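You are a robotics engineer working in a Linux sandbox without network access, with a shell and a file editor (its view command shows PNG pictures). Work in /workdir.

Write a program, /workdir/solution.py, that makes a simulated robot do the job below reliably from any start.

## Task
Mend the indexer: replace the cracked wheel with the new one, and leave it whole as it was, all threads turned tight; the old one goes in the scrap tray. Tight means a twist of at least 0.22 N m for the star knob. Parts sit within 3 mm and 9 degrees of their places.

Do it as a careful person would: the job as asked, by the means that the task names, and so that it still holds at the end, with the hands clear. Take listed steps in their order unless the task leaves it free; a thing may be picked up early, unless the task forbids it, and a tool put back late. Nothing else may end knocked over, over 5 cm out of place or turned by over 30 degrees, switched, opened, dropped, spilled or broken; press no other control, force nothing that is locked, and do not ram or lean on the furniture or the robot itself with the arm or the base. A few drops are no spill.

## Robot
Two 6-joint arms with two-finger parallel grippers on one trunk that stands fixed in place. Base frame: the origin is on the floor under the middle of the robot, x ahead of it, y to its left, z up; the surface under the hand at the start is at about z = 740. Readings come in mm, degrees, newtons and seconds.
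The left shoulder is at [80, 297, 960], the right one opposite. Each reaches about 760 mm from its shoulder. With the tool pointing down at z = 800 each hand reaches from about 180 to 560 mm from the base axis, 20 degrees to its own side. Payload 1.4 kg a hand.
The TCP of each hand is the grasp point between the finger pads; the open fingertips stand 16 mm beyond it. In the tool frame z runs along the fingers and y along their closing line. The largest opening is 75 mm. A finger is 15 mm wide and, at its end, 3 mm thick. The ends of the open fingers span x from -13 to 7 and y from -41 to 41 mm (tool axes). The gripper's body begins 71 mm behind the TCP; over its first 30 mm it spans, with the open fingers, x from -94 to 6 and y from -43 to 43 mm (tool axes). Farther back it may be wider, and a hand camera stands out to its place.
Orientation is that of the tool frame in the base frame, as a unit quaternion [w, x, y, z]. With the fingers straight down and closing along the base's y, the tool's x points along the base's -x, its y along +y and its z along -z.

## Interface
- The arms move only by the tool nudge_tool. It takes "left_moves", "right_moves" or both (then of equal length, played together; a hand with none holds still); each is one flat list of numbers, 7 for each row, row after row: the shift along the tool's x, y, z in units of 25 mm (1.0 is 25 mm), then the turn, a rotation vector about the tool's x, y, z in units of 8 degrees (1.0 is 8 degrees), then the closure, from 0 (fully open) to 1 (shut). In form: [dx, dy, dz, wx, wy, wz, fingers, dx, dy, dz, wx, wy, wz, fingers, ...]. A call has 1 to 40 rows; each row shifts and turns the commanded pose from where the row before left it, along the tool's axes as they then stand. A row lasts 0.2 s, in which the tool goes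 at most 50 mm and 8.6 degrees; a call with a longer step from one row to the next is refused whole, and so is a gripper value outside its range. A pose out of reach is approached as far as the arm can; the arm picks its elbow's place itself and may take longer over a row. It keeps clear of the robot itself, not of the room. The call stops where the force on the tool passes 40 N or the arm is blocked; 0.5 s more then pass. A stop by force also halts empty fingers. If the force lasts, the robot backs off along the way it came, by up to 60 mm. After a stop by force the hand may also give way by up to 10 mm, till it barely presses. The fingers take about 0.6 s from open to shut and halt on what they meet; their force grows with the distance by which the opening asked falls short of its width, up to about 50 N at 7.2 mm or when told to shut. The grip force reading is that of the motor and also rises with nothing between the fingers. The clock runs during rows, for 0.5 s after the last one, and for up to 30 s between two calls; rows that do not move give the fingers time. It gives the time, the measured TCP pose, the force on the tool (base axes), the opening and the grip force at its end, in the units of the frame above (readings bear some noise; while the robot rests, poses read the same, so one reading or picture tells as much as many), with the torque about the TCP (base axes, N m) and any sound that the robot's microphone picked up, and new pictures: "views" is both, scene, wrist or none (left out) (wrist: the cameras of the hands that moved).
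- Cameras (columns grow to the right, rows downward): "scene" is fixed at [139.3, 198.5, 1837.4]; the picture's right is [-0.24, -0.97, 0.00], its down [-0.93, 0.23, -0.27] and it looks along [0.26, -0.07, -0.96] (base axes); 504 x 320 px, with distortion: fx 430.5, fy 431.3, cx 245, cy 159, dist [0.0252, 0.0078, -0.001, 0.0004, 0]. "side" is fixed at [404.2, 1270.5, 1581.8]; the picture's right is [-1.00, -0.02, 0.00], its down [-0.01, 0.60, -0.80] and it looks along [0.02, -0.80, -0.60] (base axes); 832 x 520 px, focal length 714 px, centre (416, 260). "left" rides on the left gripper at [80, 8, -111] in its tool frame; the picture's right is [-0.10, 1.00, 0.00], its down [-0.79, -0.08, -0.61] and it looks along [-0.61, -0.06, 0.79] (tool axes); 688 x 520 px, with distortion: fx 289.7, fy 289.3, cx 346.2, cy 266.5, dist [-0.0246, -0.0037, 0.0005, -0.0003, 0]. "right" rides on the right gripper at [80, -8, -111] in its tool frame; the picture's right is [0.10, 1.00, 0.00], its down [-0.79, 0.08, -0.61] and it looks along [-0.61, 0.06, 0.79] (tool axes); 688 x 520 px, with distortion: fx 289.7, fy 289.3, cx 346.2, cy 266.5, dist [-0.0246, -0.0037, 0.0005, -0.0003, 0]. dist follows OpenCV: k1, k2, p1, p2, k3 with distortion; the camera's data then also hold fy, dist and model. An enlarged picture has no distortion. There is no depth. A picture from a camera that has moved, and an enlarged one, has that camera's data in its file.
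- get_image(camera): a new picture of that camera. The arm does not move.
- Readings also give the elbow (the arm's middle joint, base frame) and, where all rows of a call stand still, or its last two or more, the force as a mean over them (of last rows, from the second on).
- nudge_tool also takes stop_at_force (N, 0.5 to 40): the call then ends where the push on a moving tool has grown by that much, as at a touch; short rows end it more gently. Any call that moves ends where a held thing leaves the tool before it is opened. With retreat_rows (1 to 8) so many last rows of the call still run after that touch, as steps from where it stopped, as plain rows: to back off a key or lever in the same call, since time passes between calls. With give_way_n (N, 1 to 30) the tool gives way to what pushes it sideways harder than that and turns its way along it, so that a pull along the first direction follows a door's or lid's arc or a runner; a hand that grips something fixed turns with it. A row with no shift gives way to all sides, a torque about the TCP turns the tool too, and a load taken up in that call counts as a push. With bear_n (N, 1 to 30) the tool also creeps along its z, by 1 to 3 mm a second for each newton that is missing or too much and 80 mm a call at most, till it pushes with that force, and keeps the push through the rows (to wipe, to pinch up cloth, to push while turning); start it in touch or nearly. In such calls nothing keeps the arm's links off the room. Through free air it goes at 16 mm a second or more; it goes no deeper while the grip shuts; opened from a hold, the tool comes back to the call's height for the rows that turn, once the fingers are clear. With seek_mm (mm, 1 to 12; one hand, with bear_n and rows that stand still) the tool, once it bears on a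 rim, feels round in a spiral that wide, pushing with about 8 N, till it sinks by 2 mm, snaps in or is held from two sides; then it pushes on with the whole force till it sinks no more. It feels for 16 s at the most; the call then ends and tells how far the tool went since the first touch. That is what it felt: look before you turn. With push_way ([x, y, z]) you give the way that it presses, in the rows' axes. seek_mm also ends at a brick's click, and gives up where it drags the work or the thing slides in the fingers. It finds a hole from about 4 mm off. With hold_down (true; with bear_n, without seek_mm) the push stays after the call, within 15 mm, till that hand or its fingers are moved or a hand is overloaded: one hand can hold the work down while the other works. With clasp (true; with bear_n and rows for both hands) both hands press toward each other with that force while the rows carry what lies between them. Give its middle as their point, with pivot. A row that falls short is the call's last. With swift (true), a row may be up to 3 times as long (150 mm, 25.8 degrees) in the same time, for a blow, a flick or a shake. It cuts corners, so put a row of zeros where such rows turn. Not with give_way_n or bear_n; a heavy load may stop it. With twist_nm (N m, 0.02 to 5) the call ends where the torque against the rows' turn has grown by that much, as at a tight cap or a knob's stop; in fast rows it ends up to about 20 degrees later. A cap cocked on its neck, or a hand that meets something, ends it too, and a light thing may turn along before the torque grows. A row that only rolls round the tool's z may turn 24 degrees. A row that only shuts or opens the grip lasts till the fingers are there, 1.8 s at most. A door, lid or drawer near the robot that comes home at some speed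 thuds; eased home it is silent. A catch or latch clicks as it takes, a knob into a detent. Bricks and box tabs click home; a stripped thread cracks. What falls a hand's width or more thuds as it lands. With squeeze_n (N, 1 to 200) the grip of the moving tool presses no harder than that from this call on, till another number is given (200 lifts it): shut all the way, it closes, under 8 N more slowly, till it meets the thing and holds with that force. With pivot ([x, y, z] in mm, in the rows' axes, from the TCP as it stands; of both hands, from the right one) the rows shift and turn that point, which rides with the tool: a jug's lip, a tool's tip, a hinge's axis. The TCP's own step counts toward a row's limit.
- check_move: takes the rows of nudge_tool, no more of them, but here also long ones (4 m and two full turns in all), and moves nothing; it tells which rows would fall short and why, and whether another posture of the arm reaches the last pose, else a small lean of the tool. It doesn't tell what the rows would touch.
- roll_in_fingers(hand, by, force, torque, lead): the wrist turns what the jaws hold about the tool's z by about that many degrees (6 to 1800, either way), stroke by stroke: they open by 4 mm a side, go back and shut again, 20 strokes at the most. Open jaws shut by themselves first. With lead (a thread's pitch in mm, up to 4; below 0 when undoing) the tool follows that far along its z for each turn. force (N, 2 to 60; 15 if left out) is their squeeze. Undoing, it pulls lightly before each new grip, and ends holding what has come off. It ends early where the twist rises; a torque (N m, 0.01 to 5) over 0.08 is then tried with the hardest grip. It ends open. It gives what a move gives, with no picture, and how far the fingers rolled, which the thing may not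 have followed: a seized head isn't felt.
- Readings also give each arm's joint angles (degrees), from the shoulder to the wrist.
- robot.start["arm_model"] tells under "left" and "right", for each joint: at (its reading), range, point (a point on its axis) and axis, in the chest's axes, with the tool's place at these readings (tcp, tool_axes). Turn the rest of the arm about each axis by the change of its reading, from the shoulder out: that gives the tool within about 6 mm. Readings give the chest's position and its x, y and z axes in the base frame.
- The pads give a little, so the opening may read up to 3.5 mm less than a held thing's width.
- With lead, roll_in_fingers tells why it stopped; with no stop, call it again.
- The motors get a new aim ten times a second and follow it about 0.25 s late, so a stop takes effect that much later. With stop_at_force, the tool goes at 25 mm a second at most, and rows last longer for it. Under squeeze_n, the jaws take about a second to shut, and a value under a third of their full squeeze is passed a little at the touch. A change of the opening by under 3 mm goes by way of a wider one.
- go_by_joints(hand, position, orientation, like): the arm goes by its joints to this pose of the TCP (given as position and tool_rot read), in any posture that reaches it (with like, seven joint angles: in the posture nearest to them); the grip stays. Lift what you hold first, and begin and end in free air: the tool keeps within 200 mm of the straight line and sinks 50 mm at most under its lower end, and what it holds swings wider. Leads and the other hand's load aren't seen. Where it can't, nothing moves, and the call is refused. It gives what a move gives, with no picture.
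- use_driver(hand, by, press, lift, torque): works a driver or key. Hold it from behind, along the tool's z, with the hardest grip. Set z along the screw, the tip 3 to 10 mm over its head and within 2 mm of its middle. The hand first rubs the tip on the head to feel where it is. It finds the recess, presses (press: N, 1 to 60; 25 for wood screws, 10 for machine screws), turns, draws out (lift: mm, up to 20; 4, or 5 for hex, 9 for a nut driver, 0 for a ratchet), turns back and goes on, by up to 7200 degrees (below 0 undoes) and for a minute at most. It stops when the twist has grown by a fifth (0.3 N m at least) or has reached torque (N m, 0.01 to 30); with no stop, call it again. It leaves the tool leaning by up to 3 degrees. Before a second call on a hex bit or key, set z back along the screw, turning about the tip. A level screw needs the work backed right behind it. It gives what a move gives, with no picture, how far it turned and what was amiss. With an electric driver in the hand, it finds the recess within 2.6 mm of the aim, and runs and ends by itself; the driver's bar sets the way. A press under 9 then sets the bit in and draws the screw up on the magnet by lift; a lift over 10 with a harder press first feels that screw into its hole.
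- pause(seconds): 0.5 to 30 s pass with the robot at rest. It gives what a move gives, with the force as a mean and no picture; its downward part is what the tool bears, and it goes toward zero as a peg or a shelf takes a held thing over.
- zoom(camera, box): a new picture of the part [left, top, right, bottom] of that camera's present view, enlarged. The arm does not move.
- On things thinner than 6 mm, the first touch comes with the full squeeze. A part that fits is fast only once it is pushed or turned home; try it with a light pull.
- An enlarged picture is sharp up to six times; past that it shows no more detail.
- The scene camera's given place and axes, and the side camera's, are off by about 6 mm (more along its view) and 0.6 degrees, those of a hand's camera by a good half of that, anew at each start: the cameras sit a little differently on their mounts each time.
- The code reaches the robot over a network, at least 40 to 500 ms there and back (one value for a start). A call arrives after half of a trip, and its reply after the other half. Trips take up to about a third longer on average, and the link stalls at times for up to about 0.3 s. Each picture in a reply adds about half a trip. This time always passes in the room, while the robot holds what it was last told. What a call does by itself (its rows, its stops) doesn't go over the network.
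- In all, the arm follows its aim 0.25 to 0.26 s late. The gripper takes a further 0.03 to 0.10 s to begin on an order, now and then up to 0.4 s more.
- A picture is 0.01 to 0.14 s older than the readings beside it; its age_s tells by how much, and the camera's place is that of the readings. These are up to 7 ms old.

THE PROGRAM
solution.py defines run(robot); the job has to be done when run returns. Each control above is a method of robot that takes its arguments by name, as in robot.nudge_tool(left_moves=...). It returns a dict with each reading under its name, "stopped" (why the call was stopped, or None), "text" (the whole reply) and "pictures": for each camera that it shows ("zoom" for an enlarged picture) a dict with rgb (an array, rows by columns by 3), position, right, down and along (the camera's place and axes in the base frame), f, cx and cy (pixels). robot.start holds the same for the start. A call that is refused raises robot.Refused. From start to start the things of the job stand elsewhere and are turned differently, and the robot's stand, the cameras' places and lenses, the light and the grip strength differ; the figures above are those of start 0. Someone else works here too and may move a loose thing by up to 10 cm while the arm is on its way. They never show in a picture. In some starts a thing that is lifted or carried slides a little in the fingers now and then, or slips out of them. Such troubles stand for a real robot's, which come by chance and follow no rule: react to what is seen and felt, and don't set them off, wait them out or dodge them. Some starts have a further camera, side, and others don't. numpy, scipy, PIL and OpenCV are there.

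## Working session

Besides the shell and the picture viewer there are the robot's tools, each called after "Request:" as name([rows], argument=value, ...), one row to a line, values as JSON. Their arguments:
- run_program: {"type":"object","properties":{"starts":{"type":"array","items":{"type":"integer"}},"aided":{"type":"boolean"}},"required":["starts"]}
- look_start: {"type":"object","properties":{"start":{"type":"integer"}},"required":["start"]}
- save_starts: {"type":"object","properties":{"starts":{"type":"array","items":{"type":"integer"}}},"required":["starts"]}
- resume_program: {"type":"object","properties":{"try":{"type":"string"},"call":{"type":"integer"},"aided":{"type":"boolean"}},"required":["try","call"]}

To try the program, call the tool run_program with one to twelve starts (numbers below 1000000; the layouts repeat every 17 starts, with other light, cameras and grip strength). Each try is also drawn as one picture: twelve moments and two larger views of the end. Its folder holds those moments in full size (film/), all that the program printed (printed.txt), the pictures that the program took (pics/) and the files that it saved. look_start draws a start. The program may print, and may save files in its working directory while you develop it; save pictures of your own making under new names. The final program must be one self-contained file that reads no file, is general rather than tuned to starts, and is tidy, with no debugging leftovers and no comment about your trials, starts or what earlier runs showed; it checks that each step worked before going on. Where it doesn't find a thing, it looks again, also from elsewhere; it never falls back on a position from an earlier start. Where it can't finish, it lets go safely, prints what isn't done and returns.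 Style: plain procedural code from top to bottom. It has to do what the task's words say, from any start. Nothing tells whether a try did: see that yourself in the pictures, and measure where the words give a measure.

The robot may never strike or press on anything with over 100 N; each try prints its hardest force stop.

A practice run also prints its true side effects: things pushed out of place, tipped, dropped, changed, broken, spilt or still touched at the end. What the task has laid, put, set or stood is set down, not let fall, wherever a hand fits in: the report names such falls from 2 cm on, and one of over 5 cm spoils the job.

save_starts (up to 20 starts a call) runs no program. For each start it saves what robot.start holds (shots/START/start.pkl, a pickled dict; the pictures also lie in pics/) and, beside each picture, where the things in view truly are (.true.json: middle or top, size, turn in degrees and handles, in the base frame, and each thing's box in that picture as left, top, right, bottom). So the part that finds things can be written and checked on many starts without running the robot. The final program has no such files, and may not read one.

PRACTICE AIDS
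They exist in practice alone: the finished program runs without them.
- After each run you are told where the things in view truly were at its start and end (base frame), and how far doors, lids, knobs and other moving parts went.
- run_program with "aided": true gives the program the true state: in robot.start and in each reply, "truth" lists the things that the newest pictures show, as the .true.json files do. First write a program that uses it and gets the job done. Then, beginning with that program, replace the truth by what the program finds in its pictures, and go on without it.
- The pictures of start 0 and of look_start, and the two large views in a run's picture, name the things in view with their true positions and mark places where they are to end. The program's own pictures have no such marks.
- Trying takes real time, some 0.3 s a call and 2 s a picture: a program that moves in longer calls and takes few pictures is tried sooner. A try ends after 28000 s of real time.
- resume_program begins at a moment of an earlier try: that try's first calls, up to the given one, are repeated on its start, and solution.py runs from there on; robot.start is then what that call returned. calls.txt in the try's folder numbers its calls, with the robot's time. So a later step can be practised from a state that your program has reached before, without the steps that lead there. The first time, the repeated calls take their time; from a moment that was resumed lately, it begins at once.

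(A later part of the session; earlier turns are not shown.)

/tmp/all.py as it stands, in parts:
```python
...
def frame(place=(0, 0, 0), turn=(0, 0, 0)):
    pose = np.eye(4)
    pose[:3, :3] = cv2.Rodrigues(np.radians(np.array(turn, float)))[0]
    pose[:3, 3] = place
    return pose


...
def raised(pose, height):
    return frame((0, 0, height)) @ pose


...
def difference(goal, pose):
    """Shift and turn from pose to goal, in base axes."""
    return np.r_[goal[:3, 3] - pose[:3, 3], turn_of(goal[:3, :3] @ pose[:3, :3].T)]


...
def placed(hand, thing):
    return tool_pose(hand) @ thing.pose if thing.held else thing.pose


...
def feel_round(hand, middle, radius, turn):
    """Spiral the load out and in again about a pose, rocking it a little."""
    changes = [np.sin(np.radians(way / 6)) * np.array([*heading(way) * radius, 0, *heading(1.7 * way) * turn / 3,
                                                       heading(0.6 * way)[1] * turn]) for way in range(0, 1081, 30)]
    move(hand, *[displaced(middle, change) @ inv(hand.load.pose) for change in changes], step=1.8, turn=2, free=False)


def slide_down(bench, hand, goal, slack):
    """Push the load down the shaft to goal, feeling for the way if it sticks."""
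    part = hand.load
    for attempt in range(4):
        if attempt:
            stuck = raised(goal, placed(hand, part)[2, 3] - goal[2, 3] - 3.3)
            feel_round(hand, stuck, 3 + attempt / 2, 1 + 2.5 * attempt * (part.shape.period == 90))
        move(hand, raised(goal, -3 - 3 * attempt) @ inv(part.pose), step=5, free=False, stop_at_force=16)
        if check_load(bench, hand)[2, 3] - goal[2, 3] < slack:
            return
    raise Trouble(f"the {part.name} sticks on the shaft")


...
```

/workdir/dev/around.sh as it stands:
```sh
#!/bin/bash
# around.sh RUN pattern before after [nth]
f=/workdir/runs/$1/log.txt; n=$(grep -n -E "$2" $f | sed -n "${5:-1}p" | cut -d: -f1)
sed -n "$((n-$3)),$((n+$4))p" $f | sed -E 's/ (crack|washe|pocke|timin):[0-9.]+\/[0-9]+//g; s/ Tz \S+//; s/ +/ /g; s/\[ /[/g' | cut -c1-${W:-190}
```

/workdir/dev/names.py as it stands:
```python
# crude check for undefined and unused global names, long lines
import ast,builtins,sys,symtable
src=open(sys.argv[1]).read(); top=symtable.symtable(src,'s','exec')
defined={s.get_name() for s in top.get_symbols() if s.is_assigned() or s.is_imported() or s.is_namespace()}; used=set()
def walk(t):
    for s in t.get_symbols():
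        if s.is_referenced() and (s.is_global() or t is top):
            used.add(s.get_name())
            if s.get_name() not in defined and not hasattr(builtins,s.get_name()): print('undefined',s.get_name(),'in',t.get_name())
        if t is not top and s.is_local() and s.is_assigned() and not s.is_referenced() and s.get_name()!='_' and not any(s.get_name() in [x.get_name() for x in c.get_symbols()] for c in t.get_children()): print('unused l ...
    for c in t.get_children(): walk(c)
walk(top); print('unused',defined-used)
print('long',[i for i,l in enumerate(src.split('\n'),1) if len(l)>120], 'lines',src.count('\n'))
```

Request:
run_program(starts=[120,3000,3001,3002,3006,3011,3013,3014,3015,3016,88,94], aided=true)

```text
start 120: the program ran to its end; ended at 1094 s after 720 calls; force stops 0; side effects: none; picture: runs/039_start120/film.png
truly, at the start (base frame, mm): indexer base middle [349.0, 62.0, 806.0], turned -91.0 degrees; new wheel middle [366.0, 245.0, 749.0], turned 39.0 degrees; pocket wheel middle [349.0, 62.0, 830.0], turned -91.0 degrees; timing cam middle [349.0, 62.0, 845.0], turned -91.0 degrees; clamp washer middle [349.0, 62.0, 854.0], turned -91.0 degrees; star knob middle [349.0, 62.0, 867.0], turned -91.0 degrees; cracked wheel middle [349.0, 62.0, 799.0], turned -91.0 degrees; scrap tray top [399.0, -201.0, 744.0], turned -87.0 degrees; spares tray middle [368.0, 413.0, 745.0], turned -82.0 degrees; scrap tray middle [399.0, -201.0, 754.0], turned -87.0 degrees
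truly, at the end (base frame, mm): indexer base middle [345.0, 58.0, 806.0], turned -88.0 degrees; new wheel middle [345.0, 58.0, 799.0], turned -88.0 degrees; wheel spacer middle [345.0, 58.0, 815.0], turned -87.0 degrees; pocket wheel middle [271.0, 578.0, 749.0], turned 33.0 degrees; timing cam middle [496.0, 129.0, 745.0], turned -163.0 degrees; clamp washer middle [480.0, 293.0, 744.0], turned -29.0 degrees; star knob middle [477.0, 211.0, 750.0], turned -15.0 degrees; cracked wheel middle [397.0, -208.0, 753.0], turned 138.0 degrees; scrap tray top [399.0, -201.0, 744.0], turned -87.0 degrees; spares tray middle [368.0, 413.0, 745.0], turned -82.0 degrees; scrap tray middle [399.0, -201.0, 754.0], turned -87.0 degrees
Trouble: the star knob does not come off the shaft
Trouble: the indexer is not seen where it should be
Trouble: the indexer is not seen where it should be
CALL BUDGET USED UP

start 3000: the program ran to its end; ended at 1167 s after 720 calls; force stops 0; side effects: sw cam is still touched; picture: runs/039_start3000/film.png
truly, at the start (base frame, mm): indexer base middle [481.0, 110.0, 806.0], turned -124.0 degrees; new wheel middle [571.0, 470.0, 753.0], turned -77.0 degrees; wheel spacer middle [481.0, 110.0, 815.0], turned -124.0 degrees; pocket wheel middle [481.0, 110.0, 830.0], turned -124.0 degrees; timing cam middle [481.0, 110.0, 845.0], turned -124.0 degrees; clamp washer middle [481.0, 110.0, 854.0], turned -124.0 degrees; star knob middle [481.0, 110.0, 867.0], turned -124.0 degrees; cracked wheel middle [481.0, 110.0, 799.0], turned -124.0 degrees; scrap tray top [550.0, -134.0, 744.0], turned -73.0 degrees; scrap tray middle [550.0, -134.0, 754.0], turned -73.0 degrees
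truly, at the end (base frame, mm): indexer base middle [481.0, 111.0, 806.0], turned -124.0 degrees; new wheel middle [481.0, 110.0, 799.0], turned -124.0 degrees; wheel spacer middle [480.0, 111.0, 815.0], turned 150.0 degrees; pocket wheel middle [480.0, 111.0, 830.0], turned -124.0 degrees; timing cam middle [480.0, 111.0, 845.0], turned -123.0 degrees; clamp washer middle [432.0, 292.0, 744.0], turned 165.0 degrees; star knob middle [374.0, 223.0, 750.0], turned 90.0 degrees; cracked wheel middle [553.0, -139.0, 753.0], turned 165.0 degrees; scrap tray top [550.0, -134.0, 744.0], turned -73.0 degrees; scrap tray middle [550.0, -134.0, 754.0], turned -73.0 degrees; indexer leaflet middle [853.0, 78.0, 873.0], turned -69.0 degrees; spares tray middle [572.0, 478.0, 745.0], turned -55.0 degrees
Trouble: the star knob does not come off the shaft
Trouble: the star knob does not come off the shaft
Trouble: the star knob could not be lined up with the shaft
CALL BUDGET USED UP

start 3001: the program ran to its end; ended at 1100 s after 720 calls; force stops 0; side effects: sw knob is still touched; picture: runs/039_start3001/film.png
truly, at the start (base frame, mm): indexer base middle [310.0, 81.0, 806.0], turned -41.0 degrees; new wheel middle [418.0, 410.0, 753.0], turned -78.0 degrees; wheel spacer middle [310.0, 81.0, 815.0], turned -41.0 degrees; pocket wheel middle [310.0, 81.0, 830.0], turned -41.0 degrees; timing cam middle [310.0, 81.0, 845.0], turned -41.0 degrees; clamp washer middle [310.0, 81.0, 854.0], turned -41.0 degrees; star knob middle [310.0, 81.0, 867.0], turned -41.0 degrees; cracked wheel middle [310.0, 81.0, 799.0], turned -41.0 degrees; scrap tray top [361.0, -150.0, 744.0], turned -98.0 degrees; scrap tray middle [361.0, -150.0, 754.0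], turned -98.0 degrees; spares tray middle [410.0, 408.0, 745.0], turned -78.0 degrees
truly, at the end (base frame, mm): indexer base middle [310.0, 80.0, 806.0], turned -42.0 degrees; new wheel middle [418.0, 410.0, 753.0], turned -78.0 degrees; wheel spacer middle [310.0, 80.0, 815.0], turned -42.0 degrees; pocket wheel middle [310.0, 80.0, 830.0], turned -42.0 degrees; timing cam middle [310.0, 80.0, 845.0], turned -42.0 degrees; clamp washer middle [310.0, 80.0, 854.0], turned -41.0 degrees; star knob middle [310.0, 82.0, 882.0], turned -3.0 degrees; cracked wheel middle [310.0, 80.0, 799.0], turned -42.0 degrees; scrap tray top [361.0, -150.0, 744.0], turned -98.0 degrees; scrap tray middle [361.0, -150.0, 754.0], turned -98.0 degrees; spares tray middle [410.0, 408.0, 745.0], turned -78.0 degrees; indexer leaflet middle [737.0, 173.0, 873.0], turned -90.0 degrees
Trouble: the star knob does not come off the shaft
CALL BUDGET USED UP

start 3002: the program ran to its end; ended at 1128 s after 720 calls; force stops 0; side effects: sw knob is still touched; picture: runs/039_start3002/film.png
truly, at the start (base frame, mm): indexer base middle [458.0, 163.0, 806.0], turned -143.0 degrees; new wheel middle [524.0, 526.0, 753.0], turned -162.0 degrees; pocket wheel middle [458.0, 163.0, 830.0], turned -143.0 degrees; timing cam middle [458.0, 163.0, 845.0], turned -143.0 degrees; clamp washer middle [458.0, 163.0, 854.0], turned -143.0 degrees; star knob middle [458.0, 163.0, 867.0], turned -143.0 degrees; cracked wheel middle [458.0, 163.0, 799.0], turned -143.0 degrees; scrap tray top [499.0, -98.0, 744.0], turned -120.0 degrees; scrap tray middle [499.0, -98.0, 754.0], turned -120.0 degrees; spares tray middle [547.0, 512.0, 745.0], turned -73.0 degrees
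truly, at the end (base frame, mm): indexer base middle [458.0, 162.0, 806.0], turned -143.0 degrees; new wheel middle [524.0, 526.0, 753.0], turned -162.0 degrees; pocket wheel middle [458.0, 163.0, 830.0], turned -143.0 degrees; timing cam middle [458.0, 163.0, 845.0], turned -143.0 degrees; clamp washer middle [458.0, 163.0, 854.0], turned -143.0 degrees; star knob middle [313.0, 398.0, 957.0], turned -145.0 degrees; cracked wheel middle [458.0, 163.0, 799.0], turned -143.0 degrees; scrap tray top [499.0, -98.0, 744.0], turned -120.0 degrees; spares tray middle [547.0, 512.0, 745.0], turned -73.0 degrees; scrap tray middle [499.0, -98.0, 754.0], turned -120.0 degrees
Trouble: the star knob does not come off the shaft
Trouble: the star knob does not come off the shaft
Trouble: the star knob does not come off the shaft
Trouble: the star knob does not come off the shaft
Trouble: the star knob does not come off the shaft
Trouble: the star knob does not come off the shaft
CALL BUDGET USED UP

start 3006: the program ran to its end; ended at 1195 s after 720 calls; force stops 0; side effects: sw knob is still touched; picture: runs/039_start3006/film.png
truly, at the start (base frame, mm): indexer base middle [402.0, 105.0, 806.0], turned -53.0 degrees; new wheel middle [381.0, 441.0, 753.0], turned 23.0 degrees; pocket wheel middle [402.0, 105.0, 830.0], turned -53.0 degrees; timing cam middle [402.0, 105.0, 845.0], turned -53.0 degrees; clamp washer middle [402.0, 105.0, 854.0], turned -53.0 degrees; star knob middle [402.0, 105.0, 867.0], turned -53.0 degrees; cracked wheel middle [402.0, 105.0, 799.0], turned -53.0 degrees; scrap tray top [548.0, -240.0, 744.0], turned -93.0 degrees; spares tray middle [390.0, 421.0, 745.0], turned -118.0 degrees; scrap tray middle [548.0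, -240.0, 754.0], turned -93.0 degrees
truly, at the end (base frame, mm): indexer base middle [402.0, 105.0, 806.0], turned -53.0 degrees; new wheel middle [381.0, 441.0, 753.0], turned 23.0 degrees; pocket wheel middle [402.0, 106.0, 830.0], turned -53.0 degrees; timing cam middle [402.0, 106.0, 845.0], turned -53.0 degrees; clamp washer middle [401.0, 106.0, 854.0], turned -53.0 degrees; star knob middle [404.0, 104.0, 901.0], turned 15.0 degrees; cracked wheel middle [402.0, 106.0, 799.0], turned -53.0 degrees; scrap tray top [548.0, -240.0, 744.0], turned -93.0 degrees; scrap tray middle [548.0, -240.0, 754.0], turned -93.0 degrees; spares tray middle [390.0, 421.0, 745.0], turned -118.0 degrees; indexer leaflet middle [776.0, 88.0, 873.0], turned -94.0 degrees
Trouble: the star knob does not come off the shaft
CALL BUDGET USED UP

start 3011: the program ran to its end; ended at 990 s after 720 calls; force stops 0; side effects: sw knob is still touched; picture: runs/039_start3011/film.png
truly, at the start (base frame, mm): indexer base middle [361.0, 176.0, 806.0], turned -61.0 degrees; new wheel middle [400.0, 571.0, 753.0], turned 19.0 degrees; pocket wheel middle [361.0, 176.0, 830.0], turned -61.0 degrees; timing cam middle [361.0, 176.0, 845.0], turned -61.0 degrees; clamp washer middle [361.0, 176.0, 854.0], turned -61.0 degrees; star knob middle [361.0, 176.0, 867.0], turned -61.0 degrees; cracked wheel middle [361.0, 176.0, 799.0], turned -61.0 degrees; scrap tray top [387.0, -55.0, 744.0], turned -95.0 degrees; scrap tray middle [387.0, -55.0, 754.0], turned -95.0 degrees; spares tray middle [400.0, 550.0, 745.0], turned -121.0 degrees
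truly, at the end (base frame, mm): indexer base middle [362.0, 176.0, 806.0], turned -61.0 degrees; new wheel middle [400.0, 571.0, 753.0], turned 19.0 degrees; pocket wheel middle [362.0, 176.0, 830.0], turned -61.0 degrees; timing cam middle [362.0, 176.0, 845.0], turned -61.0 degrees; clamp washer middle [362.0, 175.0, 854.0], turned -60.0 degrees; star knob middle [361.0, 175.0, 888.0], turned -106.0 degrees; cracked wheel middle [362.0, 176.0, 799.0], turned -61.0 degrees; scrap tray top [387.0, -55.0, 744.0], turned -95.0 degrees; scrap tray middle [387.0, -55.0, 754.0], turned -95.0 degrees; indexer leaflet middle [707.0, 193.0, 873.0], turned -107.0 degrees; spares tray middle [400.0, 550.0, 745.0], turned -121.0 degrees
CALL BUDGET USED UP

start 3013: the program ran to its end; ended at 979 s after 720 calls; force stops 0; side effects: sw knob is still touched; picture: runs/039_start3013/film.png
truly, at the start (base frame, mm): indexer base middle [416.0, 225.0, 806.0], turned -105.0 degrees; new wheel middle [386.0, 460.0, 753.0], turned 32.0 degrees; pocket wheel middle [416.0, 225.0, 830.0], turned -105.0 degrees; timing cam middle [416.0, 225.0, 845.0], turned -105.0 degrees; clamp washer middle [416.0, 225.0, 854.0], turned -105.0 degrees; star knob middle [416.0, 225.0, 867.0], turned -105.0 degrees; cracked wheel middle [416.0, 225.0, 799.0], turned -105.0 degrees; scrap tray top [358.0, -46.0, 744.0], turned -97.0 degrees; scrap tray middle [358.0, -46.0, 754.0], turned -97.0 degrees; spares tray middle [380.0, 487.0, 745.0], turned -61.0 degrees
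truly, at the end (base frame, mm): indexer base middle [416.0, 225.0, 806.0], turned -105.0 degrees; new wheel middle [386.0, 460.0, 753.0], turned 32.0 degrees; pocket wheel middle [416.0, 225.0, 830.0], turned -105.0 degrees; timing cam middle [416.0, 225.0, 845.0], turned -105.0 degrees; clamp washer middle [415.0, 225.0, 854.0], turned -104.0 degrees; star knob middle [416.0, 225.0, 886.0], turned -165.0 degrees; cracked wheel middle [416.0, 225.0, 799.0], turned -105.0 degrees; scrap tray top [358.0, -46.0, 744.0], turned -97.0 degrees; spares tray middle [380.0, 487.0, 745.0], turned -61.0 degrees; scrap tray middle [358.0, -46.0, 754.0], turned -97.0 degrees; indexer leaflet middle [740.0, 228.0, 873.0], turned -102.0 degrees
CALL BUDGET USED UP

start 3014: the program ran to its end; ended at 1162 s after 720 calls; force stops 0; side effects: sw knob is still touched; picture: runs/039_start3014/film.png
truly, at the start (base frame, mm): indexer base middle [336.0, 207.0, 806.0], turned -62.0 degrees; new wheel middle [418.0, 411.0, 753.0], turned -136.0 degrees; pocket wheel middle [336.0, 207.0, 830.0], turned -62.0 degrees; timing cam middle [336.0, 207.0, 845.0], turned -62.0 degrees; clamp washer middle [336.0, 207.0, 854.0], turned -62.0 degrees; star knob middle [336.0, 207.0, 867.0], turned -62.0 degrees; cracked wheel middle [336.0, 207.0, 799.0], turned -62.0 degrees; scrap tray top [396.0, -123.0, 744.0], turned -57.0 degrees; scrap tray middle [396.0, -123.0, 754.0], turned -57.0 degrees; spares tray middle [407.0, 429.0, 745.0], turned -92.0 degrees
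truly, at the end (base frame, mm): indexer base middle [336.0, 207.0, 806.0], turned -62.0 degrees; new wheel middle [418.0, 411.0, 753.0], turned -136.0 degrees; pocket wheel middle [336.0, 207.0, 830.0], turned -62.0 degrees; timing cam middle [336.0, 207.0, 845.0], turned -62.0 degrees; clamp washer middle [336.0, 207.0, 854.0], turned -62.0 degrees; star knob middle [336.0, 207.0, 875.0], turned -106.0 degrees; cracked wheel middle [336.0, 207.0, 799.0], turned -62.0 degrees; scrap tray top [396.0, -123.0, 744.0], turned -57.0 degrees; spares tray middle [407.0, 429.0, 745.0], turned -92.0 degrees; scrap tray middle [396.0, -123.0, 754.0], turned -57.0 degrees; indexer leaflet middle [759.0, 265.0, 873.0], turned -99.0 degrees
CALL BUDGET USED UP

start 3015: the program ran to its end; ended at 1029 s after 720 calls; force stops 0; side effects: sw knob is still touched; picture: runs/039_start3015/film.png
truly, at the start (base frame, mm): indexer base middle [373.0, 224.0, 806.0], turned -75.0 degrees; new wheel middle [385.0, 447.0, 753.0], turned 80.0 degrees; pocket wheel middle [373.0, 224.0, 830.0], turned -75.0 degrees; timing cam middle [373.0, 224.0, 845.0], turned -75.0 degrees; clamp washer middle [373.0, 224.0, 854.0], turned -75.0 degrees; star knob middle [373.0, 224.0, 867.0], turned -75.0 degrees; cracked wheel middle [373.0, 224.0, 799.0], turned -75.0 degrees; scrap tray top [336.0, -22.0, 744.0], turned -89.0 degrees; scrap tray middle [336.0, -22.0, 754.0], turned -89.0 degrees; spares tray middle [387.0, 474.0, 745.0], turned -107.0 degrees; indexer leaflet middle [656.0, 170.0, 873.0], turned -98.0 degrees
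truly, at the end (base frame, mm): indexer base middle [373.0, 224.0, 806.0], turned -75.0 degrees; new wheel middle [385.0, 447.0, 753.0], turned 80.0 degrees; pocket wheel middle [373.0, 223.0, 830.0], turned -75.0 degrees; timing cam middle [373.0, 223.0, 845.0], turned -75.0 degrees; clamp washer middle [373.0, 223.0, 854.0], turned -75.0 degrees; star knob middle [373.0, 224.0, 875.0], turned 14.0 degrees; cracked wheel middle [373.0, 223.0, 799.0], turned -75.0 degrees; scrap tray top [336.0, -22.0, 744.0], turned -89.0 degrees; scrap tray middle [336.0, -22.0, 754.0], turned -89.0 degrees; indexer leaflet middle [656.0, 170.0, 873.0], turned -98.0 degrees; spares tray middle [387.0, 474.0, 745.0], turned -107.0 degrees
Trouble: the star knob does not come off the shaft
CALL BUDGET USED UP

start 3016: the program ran to its end; ended at 1026 s after 720 calls; force stops 0; side effects: sw knob is still touched; picture: runs/039_start3016/film.png
truly, at the start (base frame, mm): indexer base middle [382.0, 173.0, 806.0], turned -67.0 degrees; new wheel middle [513.0, 410.0, 753.0], turned -85.0 degrees; pocket wheel middle [382.0, 173.0, 830.0], turned -67.0 degrees; timing cam middle [382.0, 173.0, 845.0], turned -67.0 degrees; clamp washer middle [382.0, 173.0, 854.0], turned -67.0 degrees; star knob middle [382.0, 173.0, 867.0], turned -67.0 degrees; cracked wheel middle [382.0, 173.0, 799.0], turned -67.0 degrees; scrap tray top [453.0, -140.0, 744.0], turned -83.0 degrees; scrap tray middle [453.0, -140.0, 754.0], turned -83.0 degrees; spares tray middle [505.0, 409.0, 745.0], turned -85.0 degrees
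truly, at the end (base frame, mm): indexer base middle [383.0, 173.0, 806.0], turned -66.0 degrees; new wheel middle [513.0, 410.0, 753.0], turned -85.0 degrees; pocket wheel middle [382.0, 173.0, 830.0], turned -66.0 degrees; timing cam middle [382.0, 173.0, 845.0], turned -66.0 degrees; clamp washer middle [382.0, 174.0, 854.0], turned -66.0 degrees; star knob middle [383.0, 173.0, 875.0], turned -105.0 degrees; cracked wheel middle [383.0, 173.0, 799.0], turned -66.0 degrees; scrap tray top [453.0, -140.0, 744.0], turned -83.0 degrees; spares tray middle [505.0, 409.0, 745.0], turned -85.0 degrees; scrap tray middle [453.0, -140.0, 754.0], turned -83.0 degrees; indexer leaflet middle [794.0, 181.0, 873.0], turned -89.0 degrees
CALL BUDGET USED UP

start 88: the program ran to its end; ended at 969 s after 536 calls; force stops 0; side effects: none; picture: runs/039_start88/film.png
truly, at the start (base frame, mm): indexer base middle [459.0, 99.0, 806.0], turned -127.0 degrees; new wheel middle [515.0, 463.0, 753.0], turned -54.0 degrees; pocket wheel middle [459.0, 99.0, 830.0], turned -127.0 degrees; timing cam middle [459.0, 99.0, 845.0], turned -127.0 degrees; clamp washer middle [459.0, 99.0, 854.0], turned -127.0 degrees; star knob middle [459.0, 99.0, 867.0], turned -127.0 degrees; cracked wheel middle [459.0, 99.0, 799.0], turned -127.0 degrees; scrap tray top [467.0, -145.0, 744.0], turned -86.0 degrees; scrap tray middle [467.0, -145.0, 754.0], turned -86.0 degrees
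truly, at the end (base frame, mm): indexer base middle [459.0, 99.0, 806.0], turned -127.0 degrees; new wheel middle [515.0, 463.0, 753.0], turned -54.0 degrees; pocket wheel middle [459.0, 99.0, 830.0], turned -127.0 degrees; timing cam middle [459.0, 99.0, 845.0], turned -127.0 degrees; clamp washer middle [460.0, 99.0, 854.0], turned -127.0 degrees; star knob middle [459.0, 99.0, 875.0], turned 60.0 degrees; cracked wheel middle [459.0, 99.0, 799.0], turned -127.0 degrees; scrap tray top [467.0, -145.0, 744.0], turned -86.0 degrees; spares tray middle [539.0, 470.0, 745.0], turned -81.0 degrees; scrap tray middle [467.0, -145.0, 754.0], turned -86.0 degrees
Trouble: the star knob does not come off the shaft
Trouble: the star knob does not come off the shaft
Trouble: the star knob does not come off the shaft
Trouble: the star knob does not come off the shaft
Trouble: the star knob does not come off the shaft
Trouble: the star knob does not come off the shaft
Trouble: the star knob does not come off the shaft
Not done: the cracked wheel is not in the scrap tray, the new wheel is not on the shaft, the star knob is not on the shaft

start 94: the program ran to its end; ended at 1046 s after 720 calls; force stops 0; side effects: sw knob is still touched; picture: runs/039_start94/film.png
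truly, at the start (base frame, mm): indexer base middle [310.0, 81.0, 806.0], turned -41.0 degrees; new wheel middle [418.0, 410.0, 753.0], turned -78.0 degrees; pocket wheel middle [310.0, 81.0, 830.0], turned -41.0 degrees; timing cam middle [310.0, 81.0, 845.0], turned -41.0 degrees; clamp washer middle [310.0, 81.0, 854.0], turned -41.0 degrees; star knob middle [310.0, 81.0, 867.0], turned -41.0 degrees; cracked wheel middle [310.0, 81.0, 799.0], turned -41.0 degrees; scrap tray top [361.0, -150.0, 744.0], turned -98.0 degrees; scrap tray middle [361.0, -150.0, 754.0], turned -98.0 degrees; spares tray middle [410.0, 408.0, 745.0], turned -78.0 degrees
truly, at the end (base frame, mm): indexer base middle [310.0, 80.0, 806.0], turned -42.0 degrees; new wheel middle [418.0, 410.0, 753.0], turned -78.0 degrees; pocket wheel middle [310.0, 81.0, 830.0], turned -42.0 degrees; timing cam middle [310.0, 81.0, 845.0], turned -42.0 degrees; clamp washer middle [310.0, 81.0, 854.0], turned -41.0 degrees; star knob middle [310.0, 80.0, 875.0], turned 29.0 degrees; cracked wheel middle [310.0, 81.0, 799.0], turned -42.0 degrees; scrap tray top [361.0, -150.0, 744.0], turned -98.0 degrees; scrap tray middle [361.0, -150.0, 754.0], turned -98.0 degrees; spares tray middle [410.0, 408.0, 745.0], turned -78.0 degrees; indexer leaflet middle [737.0, 173.0, 873.0], turned -90.0 degrees
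Trouble: the star knob does not come off the shaft
Trouble: the star knob does not come off the shaft
CALL BUDGET USED UP
```

```bash
cd /workdir; cat src/[a-z]_*.py > solution.py; rm -rf runs/039_*/pics.bak; cat runs/039_*/log.txt | grep RESULT | awk '{print $2,$3}' | sort | uniq -c; for r in runs/039_*; do echo $r $(grep RESULT $r/log.txt | awk '{printf "%s%s ",$2,$3}' | sed 's/-0/./g'); done; grep -E "RESULT|TROUBLE|=====" runs/039_start120/log.txt | cut -c1-100 | tail -32
```

```text
    338 - 0
     21 0 1
      1 0 2
      1 0 3
      2 0 fail
     20 1 1
      1 1 2
     24 2 1
runs/039_start120 0fail 11 . 21 01 . . . 11 . . 21 . . . 01 . . . . . . . .
runs/039_start3000 21 01 . . . . 11 . . . . . . . . . . . . .
runs/039_start3001 . . . . . . . . . 01 . . . . 11 21 . . 01 . . . 11 . . . . . . . . . . . . . . . 21
runs/039_start3002 . . . . . . . . 12 21 . . 02 11 21 . . . . 01 11 . . . . . 21 01 .
runs/039_start3006 . . . . . . . . . . . . . . 21 . . 03 . . . 11 . . . . . 21 . . . . . . 01 . .
runs/039_start3011 . . . . . . . 21 . . . . . . . . . . . . . . . 01 . . . . . . . 11 . . . . . . . .
runs/039_start3013 . . . . . . . . . . . 21 01 . . . . . 11 . . 21 . . . 01 . . . . . . . . . . . . . . . .
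runs/039_start3014 . . . . . . . . . . . . . . 21 01 . . . . 11 21 . . . . 01 11 21 . . . 01 11 . 21 . . 01 . .
runs/039_start3015 . . . . 21 . . . . . . . . . . . . 0fail . . . . . . 11 . . 21 . . 01 11 . . . . . . .
runs/039_start3016 . . . . 21 . . . . . . . 01 . 11 . 21 . . . . . 01 . 11 21 . . . . . . . 01 . . . 11 . .
runs/039_start88 . . . . . . . . 01 . 11 . . . 21 . . . . .
runs/039_start94 . . . . . . . . . . . . . . . . . . . . . . 21 . 01 . . . . . . . . . . . 11
RESULT - 0 [349.0, 61.0] -90.0
RESULT - 0 [349.0, 61.0] -90.0
RESULT - 0 [349.0, 61.0] -90.0
RESULT 1 1 [349.0, 61.0] -90.0
RESULT - 0 [349.0, 61.0] -90.0
RESULT - 0 [349.0, 61.0] -90.0
RESULT 2 1 [349.0, 61.0] -90.0
RESULT - 0 [349.0, 61.0] -90.0
RESULT - 0 [349.0, 61.0] -90.0
RESULT - 0 [349.0, 61.0] -90.0
RESULT 0 1 [349.0, 61.0] -90.0
RESULT - 0 [349.0, 61.0] -90.0
RESULT - 0 [349.0, 61.0] -91.0
TROUBLE the star knob does not come off the shaft
===== set_aside star knob left cpu 39
TROUBLE the indexer is not seen where it should be
===== set_aside washer left cpu 42
TROUBLE the indexer is not seen where it should be
===== set_aside washer left cpu 43
===== set_aside timing cam left cpu 44
===== set_aside pocket wheel left cpu 46
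===== set_aside spacer left cpu 47
===== scrap cpu 48
===== put_on new wheel cpu 52
RESULT - 0 [345.0, 58.0] -88.0
RESULT - 0 [345.0, 58.0] -88.0
RESULT - 0 [345.0, 58.0] -88.0
===== put_on spacer cpu 54
RESULT - 0 [345.0, 58.0] -88.0
RESULT - 0 [345.0, 58.0] -88.0
RESULT - 0 [345.0, 58.0] -88.0
===== put_on pocket wheel cpu 56
```

```bash
cd /workdir; W=210 dev/around.sh 039_start120 "TROUBLE the star knob does not come" 4 62
```

```text
RESULT - 0 [349.0, 61.0] -91.0
c426 t=690.3 l move<pull_off<park<set_aside [356. 55.5 883.1] yaw -48 lean 8.9 F [1.0, 0.1, -1.5] gap 38.6 stopped in row 5 (left hand): the force on the tool changed by as much as was asked; the commanded pose
c427 t=691.1 l let_go<pull_off<park<set_aside [356. 55.5 882.9] yaw -48 lean 8.8 F [1.2, 0.8, -0.6] gap 38.6 
c428 t=692.2 l set_gap<let_go<pull_off<park [355.9 55.4 882.9] yaw -48 lean 8.8 F [0.9, 0.2, 0.1] gap 58.7 
TROUBLE the star knob does not come off the shaft
c429 t=693.4 l move<rise<recover<worked [354.8 56.9 912. ] yaw -48 lean 8.4 F [-0.7, 0.8, -2.9] gap 58.7 
STATE 2 call 429
===== set_aside star knob left cpu 39
c430 t=698.2 l travel<go_over<grip_knob<unscrew [357.3 53.9 913.9] yaw -151 lean 0.3 F [5.0, -2.8, 0.7] gap 58.7 
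c431 t=699.4 l set_gap<grip_knob<unscrew<set_aside [356.8 54. 914. ] yaw -152 lean 0.2 F [4.5, -3.3, 0.7] gap 74.6 
 fit91 look<look_for<grip_knob<unscrew dT [0.14 -1.01 -0.41 -0.21 0.14 0.08] star :0.92/202 index:0.81/132 [356.37 53.88 864.99 -150.5 0.21] ERR [-0.1 -0.3 -0.5] -1.0 true tilt 0
c434 t=702.1 l move<settle<grip_knob<unscrew [355.2 55. 904.2] yaw -152 lean 0.4 F [2.9, -2.2, 1.7] gap 74.6 
c435 t=703.5 l move<grip_knob<unscrew<set_aside [355.9 55.4 885.5] yaw -152 lean 0.1 F [1.1, -0.1, 2.0] gap 74.6 
 fit92 look<look_for<grip_knob<unscrew dT [-0.29 0.32 0.04 0.04 0.02 0.01] star :0.89/196 index:0.79/112 [356.36 53.8 864.89 -150.28 0.13] ERR [-0.1 -0.3 -0.6] -0.8 true tilt 0
c438 t=706.1 l set_gap<grasp<grip_knob<unscrew [356.8 54.1 885.1] yaw -152 lean 0.6 F [-0.1, 0.2, 2.2] gap 39.5 
c439 t=707.4 l move<comes_off<unscrew<set_aside [356.1 54.9 885.7] yaw -152 lean 0.4 F [-3.2, 4.9, -11.9] gap 39.5 
c440 t=708.3 l let_go<unscrew<set_aside<worked [356.4 53.9 885.1] yaw -152 lean 0.4 F [-1.7, 2.1, -4.2] gap 39.5 
c441 t=709.3 l set_gap<let_go<unscrew<set_aside [356. 54.2 885.2] yaw -152 lean 0.4 F [-1.7, 1.8, -2.4] gap 59.4 
c442 t=710.4 l move<grip_knob<unscrew<set_aside [357.4 53.8 885.5] yaw -152 lean 0.2 F [-3.0, 2.7, 0.5] gap 59.4 
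 fit93 look<look_for<grip_knob<unscrew dT [0.11 0.07 -0.14 -0.01 -0.01 0. ] star :0.89/193 index:0.83/114 [356.33 53.77 864.9 -150.32 0.14] ERR [-0.1 -0.4 -0.6] -0.8 true tilt 0
c445 t=713.4 l set_gap<grasp<grip_knob<unscrew [357.3 54. 885.6] yaw -152 lean 0.2 F [-3.0, 3.0, 0.2] gap 39.1 
c446 t=714.7 l move<turn_knob<unscrew<set_aside [354.7 51.8 885.6] yaw -143 lean 1.0 F [1.2, -1.9, 2.1] gap 39.6 stopped in row 4 (left hand): the torque grew by the amount asked; the commanded pose is now the 
c447 t=715.9 l move<comes_off<unscrew<set_aside [354.1 52.1 891. ] yaw -145 lean 0.9 F [0.3, -0.8, -2.1] gap 39.6 
c448 t=717.4 l move<pull_off<lift<unscrew [352.6 53.8 895.8] yaw -147 lean 1.2 F [0.4, -0.5, -2.6] gap 39.6 
c449 t=718.8 l move<rise<lift<unscrew [351. 55.4 910.9] yaw -150 lean 1.2 F [-0.8, 0.5, -3.3] gap 39.6 
 fit94 look<check_load<lift<unscrew dT [0.19 0.32 -0.16 0.02 -0.03 -0.02] star :0.86/157 index:0.19/25 [352.18 57.17 890.12 -149.16 0.59] in [-1.3 -0. 20.68] ERR [-0.3 -0.2 -0.4] 2.4 true tilt 0
 fit95 lock_on<look<check_load<lift dT [-0.37 -2.46 0.25 0.01 -0.11 -0.36] index:0.33/41 [356.4 54.12 740. -90.51 0. ] ERR [11.4 -3.9 0.5] -2.5 true tilt 0
 fit96 lock_on<look<check_load<lift dT [-0.01 -0.12 0.02 0.46 -0.24 -0.37] index:0.36/45 [356.4 54.12 740. -90.51 0. ] ERR [11.4 -3.9 0.5] -2.5 true tilt 0
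TROUBLE the indexer is not seen where it should be
c452 t=727.8 l travel<go_over<stand_by<recover [322.9 391.4 959.6] yaw 17 lean 1.9 F [0.2, -0.4, -2.8] gap 39.6 
 fit97 look<recover<worked dT [0. 0. -0. -0. 0. -0.] star :0.91/165 [323.7 391.64 938.83 17.85 2.49] in [-1.44 -0.05 20.84] ERR [-23. -2.2 -3.7] 3.4 true tilt 2
c455 t=731.8 l travel<go_over<go_to_free_spot<park [479.6 205.5 920.7] yaw -17 lean 1.7 F [-10.2, 2.1, -2.5] gap 39.6 
c457 t=735.5 l move<set_down<park<park [483.4 209.4 783.6] yaw -15 lean 0.4 F [-0.7, -0.1, 1.8] gap 39.6 
 fit98 look<set_down<park<park dT [0. -0. -0. 0. -0. -0.] star :0.90/163 [484.41 208.91 760.97 -14.72 0.91] in [-1.49 -0.06 21.25] ERR [-9.8 6.1 -2.5] 2.8 true tilt 0
c460 t=738.3 l move<set_down<park<park [483.8 206.5 763.3] yaw -15 lean 0.9 F [1.0, -1.0, 1.9] gap 39.6 
c461 t=739.6 l move<set_down<park<park [482.9 206.3 759.8] yaw -15 lean 0.8 F [-2.8, 0.2, 1.5] gap 39.6 
c462 t=740.8 l move<set_down<park<park [483.6 206.2 758.8] yaw -15 lean 1.0 F [0.3, 0.3, 3.6] gap 39.6 
c463 t=741.6 l let_go<set_down<park<park [484.2 207.7 758.9] yaw -15 lean 0.9 F [-3.3, 0.1, -0.4] gap 39.6 
c464 t=742.6 l set_gap<let_go<set_down<park [484.3 207.5 759.1] yaw -15 lean 1.1 F [-1.9, -0.1, 0.2] gap 59.5 
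c465 t=744.3 l move<set_down<park<park [486.2 207.9 793.7] yaw -15 lean 1.1 F [-2.1, -0.4, -2.3] gap 59.5 
 fit99 look<look_for<set_down<park dT [0.38 -0.62 0.95 -0.08 -0.18 -0.03] star :0.92/202 [486.83 207.27 739.43 -14.83 0.03] ERR [-8.4 5.7 -1.1] 2.7 true tilt 0
 fit100 trial_fit<tumble<look<look_for dT [0.02 -0.02 0. -0. -0. -0. ] finge:0.92/202 [486.78 207.29 739.48 -14.77 0.26] 
 fit101 trial_fit<tumble<look<look_for dT [-0.29 0.14 -0. 0.01 0.03 0. ] finge:0.70/167 [487.54 206.99 741.56 -14.63 6.42] 
STATE 3 call 467
===== set_aside washer left cpu 42
c468 t=747.9 l move<rise<go_over<pick [477.3 209.4 914.3] yaw -15 lean 1.4 F [-1.2, 0.5, -2.1] gap 59.5 
c469 t=750.3 l travel<go_over<pick<set_aside [357.4 53.6 914.9] yaw -16 lean 0.8 F [7.3, -5.4, 1.5] gap 59.5 
c470 t=751.3 l set_gap<pick<set_aside<worked [357.7 53.5 914.8] yaw -16 lean 0.8 F [4.2, -3.0, 1.0] gap 50.7 
c471 t=752.3 l move<pick<set_aside<worked [356. 55.8 907.8] yaw -16 lean 0.4 F [5.8, -5.1, 1.1] gap 50.7 
 fit102 look<look_for<pick<set_aside dT [-0.38 -0. -1.12 0.13 -0.14 -0.46] index:0.38/58 [356.01 54.37 850.58 -90.51 0.13] ERR [-0.4 0.2 0.6] 0.0 true tilt 0
 fit103 lock_on<look<look_for<pick dT [-0.45 -0.8 0.12 0.27 -0.22 -1.77] index:0.72/92 [356.4 54.12 740. -90.51 0. ] ERR [11.4 -3.9 0.5] -2.5 true tilt 0
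 fit104 lock_on<look<look_for<pick dT [0.36 0.52 0.21 -0.09 0.24 -0.56] index:0.90/112 [356.4 54.12 740. -90.51 0. ] ERR [11.4 -3.9 0.5] -2.5 true tilt 0
TROUBLE the indexer is not seen where it should be
c474 t=755.4 l move<rise<recover<worked [355.2 55.7 913.9] yaw -18 lean 0.8 F [0.1, 0.2, -2.5] gap 50.7 
STATE 4 call 474
===== set_aside washer left cpu 43
c475 t=758.0 l travel<go_over<pick<set_aside [357.6 56.5 913.4] yaw -60 lean 0.3 F [-5.8, 5.2, -1.3] gap 50.7 
c476 t=758.8 l set_gap<pick<set_aside<worked [357. 55.7 913.2] yaw -61 lean 0.1 F [-4.0, 4.8, -1.2] gap 50.7 
c477 t=759.9 l move<pick<set_aside<worked [356.5 53. 910.7] yaw -61 lean 0.3 F [1.7, -1.5, 1.6] gap 50.7 
 fit105 look<look_for<pick<set_aside dT [0.23 2.37 -0.34 -0.11 0.2 0.22] index:0.92/174 [356.14 54.35 850.51 -90.51 0.13] ERR [-0.3 0.2 0.5] 0.0 true tilt 0
c480 t=762.9 l move<settle<pick<set_aside [355.5 55.8 887.6] yaw -61 lean 0.1 F [0.6, -0.2, 2.4] gap 50.7 
c481 t=764.4 l move<pick<set_aside<worked [356.5 54.7 872.7] yaw -61 lean 0.2 F [0.2, -1.0, 2.0] gap 50.7 
 fit106 look<look_for<pick<set_aside dT [0.32 0.26 -0.1 -0.05 0.02 0.01] index:0.88/120 [356.08 54.33 850.15 -90.51 0.11] ERR [-0.3 0.2 0.1] 0.0 true tilt 0
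c484 t=766.8 l move<settle<pick<set_aside [355. 55.3 867.3] yaw -60 lean 0.4 F [0.2, 0.6, 2.3] gap 50.7 
c485 t=767.8 l move<settle<pick<set_aside [356.1 55.2 867.1] yaw -61 lean 0.2 F [-0.1, -0.3, -0.5] gap 50.7 
c486 t=769.5 l set_gap<grasp<pick<set_aside [356.3 54.8 867.1] yaw -61 lean 0.1 F [0.8, -0.6, -0.2] gap 31.0 
c487 t=772.0 l move<pull_off<lift<pick [356.8 55. 893.5] yaw -61 lean 0.3 F [0.5, 1.1, -3.8] gap 31.0 
```

```bash
cd /workdir; cat > /tmp/e.py <<'E'
import sys; sys.path.insert(0,'dev'); from ed import *
rep('g_handle','''    """Push the load down the shaft to goal, feeling for the way if it sticks."""
    part = hand.load
    for attempt in range(4):
        if attempt:
            stuck = raised(goal, placed(hand, part)[2, 3] - goal[2, 3] - 3.3)
            feel_round(hand, stuck, 3 + attempt / 2, 1 + 2.5 * attempt * (part.shape.period == 90))
''','''    """Push the load down the shaft to goal; if it sticks, feel for the way, aiming past by as much as it lags."""
    part = hand.load
    for attempt in range(4):
        if attempt:
            miss = difference(goal, placed(hand, part))
            middle = frame((*np.clip(miss[:2], -3, 3), -miss[2] - 3.3)) @ goal
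            feel_round(hand, middle, 2 + attempt / 2, 1 + 2.5 * attempt * (part.shape.period == 90))
''')
E
python3 /tmp/e.py; cat src/[a-z]_*.py > solution.py; cp solution.py /tmp/all.py; python3 dev/names.py /tmp/all.py | grep -v "unused local"; python3 -m py_compile solution.py; rm -rf dev/old/src_040; cp -r src dev/old/src_040; rm -rf runs/039_*/pics; grep -n -i -E "truth|open\(|pickle|debug|start [0-9]|trial run" solution.py; sed -n 1,40p solution.py; md5sum solution.py
```

```text
unused {'run'}
long [] lines 1757
"""Mend the indexer: take the stack off the shaft, scrap the cracked wheel, build it up again.

Lengths are in mm and angles in degrees. A pose is a 4 x 4 matrix. A part's origin is the
middle of its underside. The arms read some degrees wrong, so every look through a hand's
camera fits edge models of the things in view and corrects that arm's calibration too.
"""
from functools import cache, partial

import cv2
import numpy as np
from numpy.linalg import inv, norm
from scipy.spatial.transform import Rotation

TABLE = 740.0


class Trouble(Exception):
    """A step did not work."""


class Record:
    """A few named fields."""

    def __init__(self, **fields):
        vars(self).update(fields)


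# ---------------------------------------------------------------- poses

def frame(place=(0, 0, 0), turn=(0, 0, 0)):
    pose = np.eye(4)
    pose[:3, :3] = cv2.Rodrigues(np.radians(np.array(turn, float)))[0]
    pose[:3, 3] = place
    return pose


def upright(x, y, z, yaw=0.0):
    return frame((x, y, z), (0, 0, yaw))


bc9cf93fe1f8e97ab4a0f9d38ca9b54e  solution.py
```

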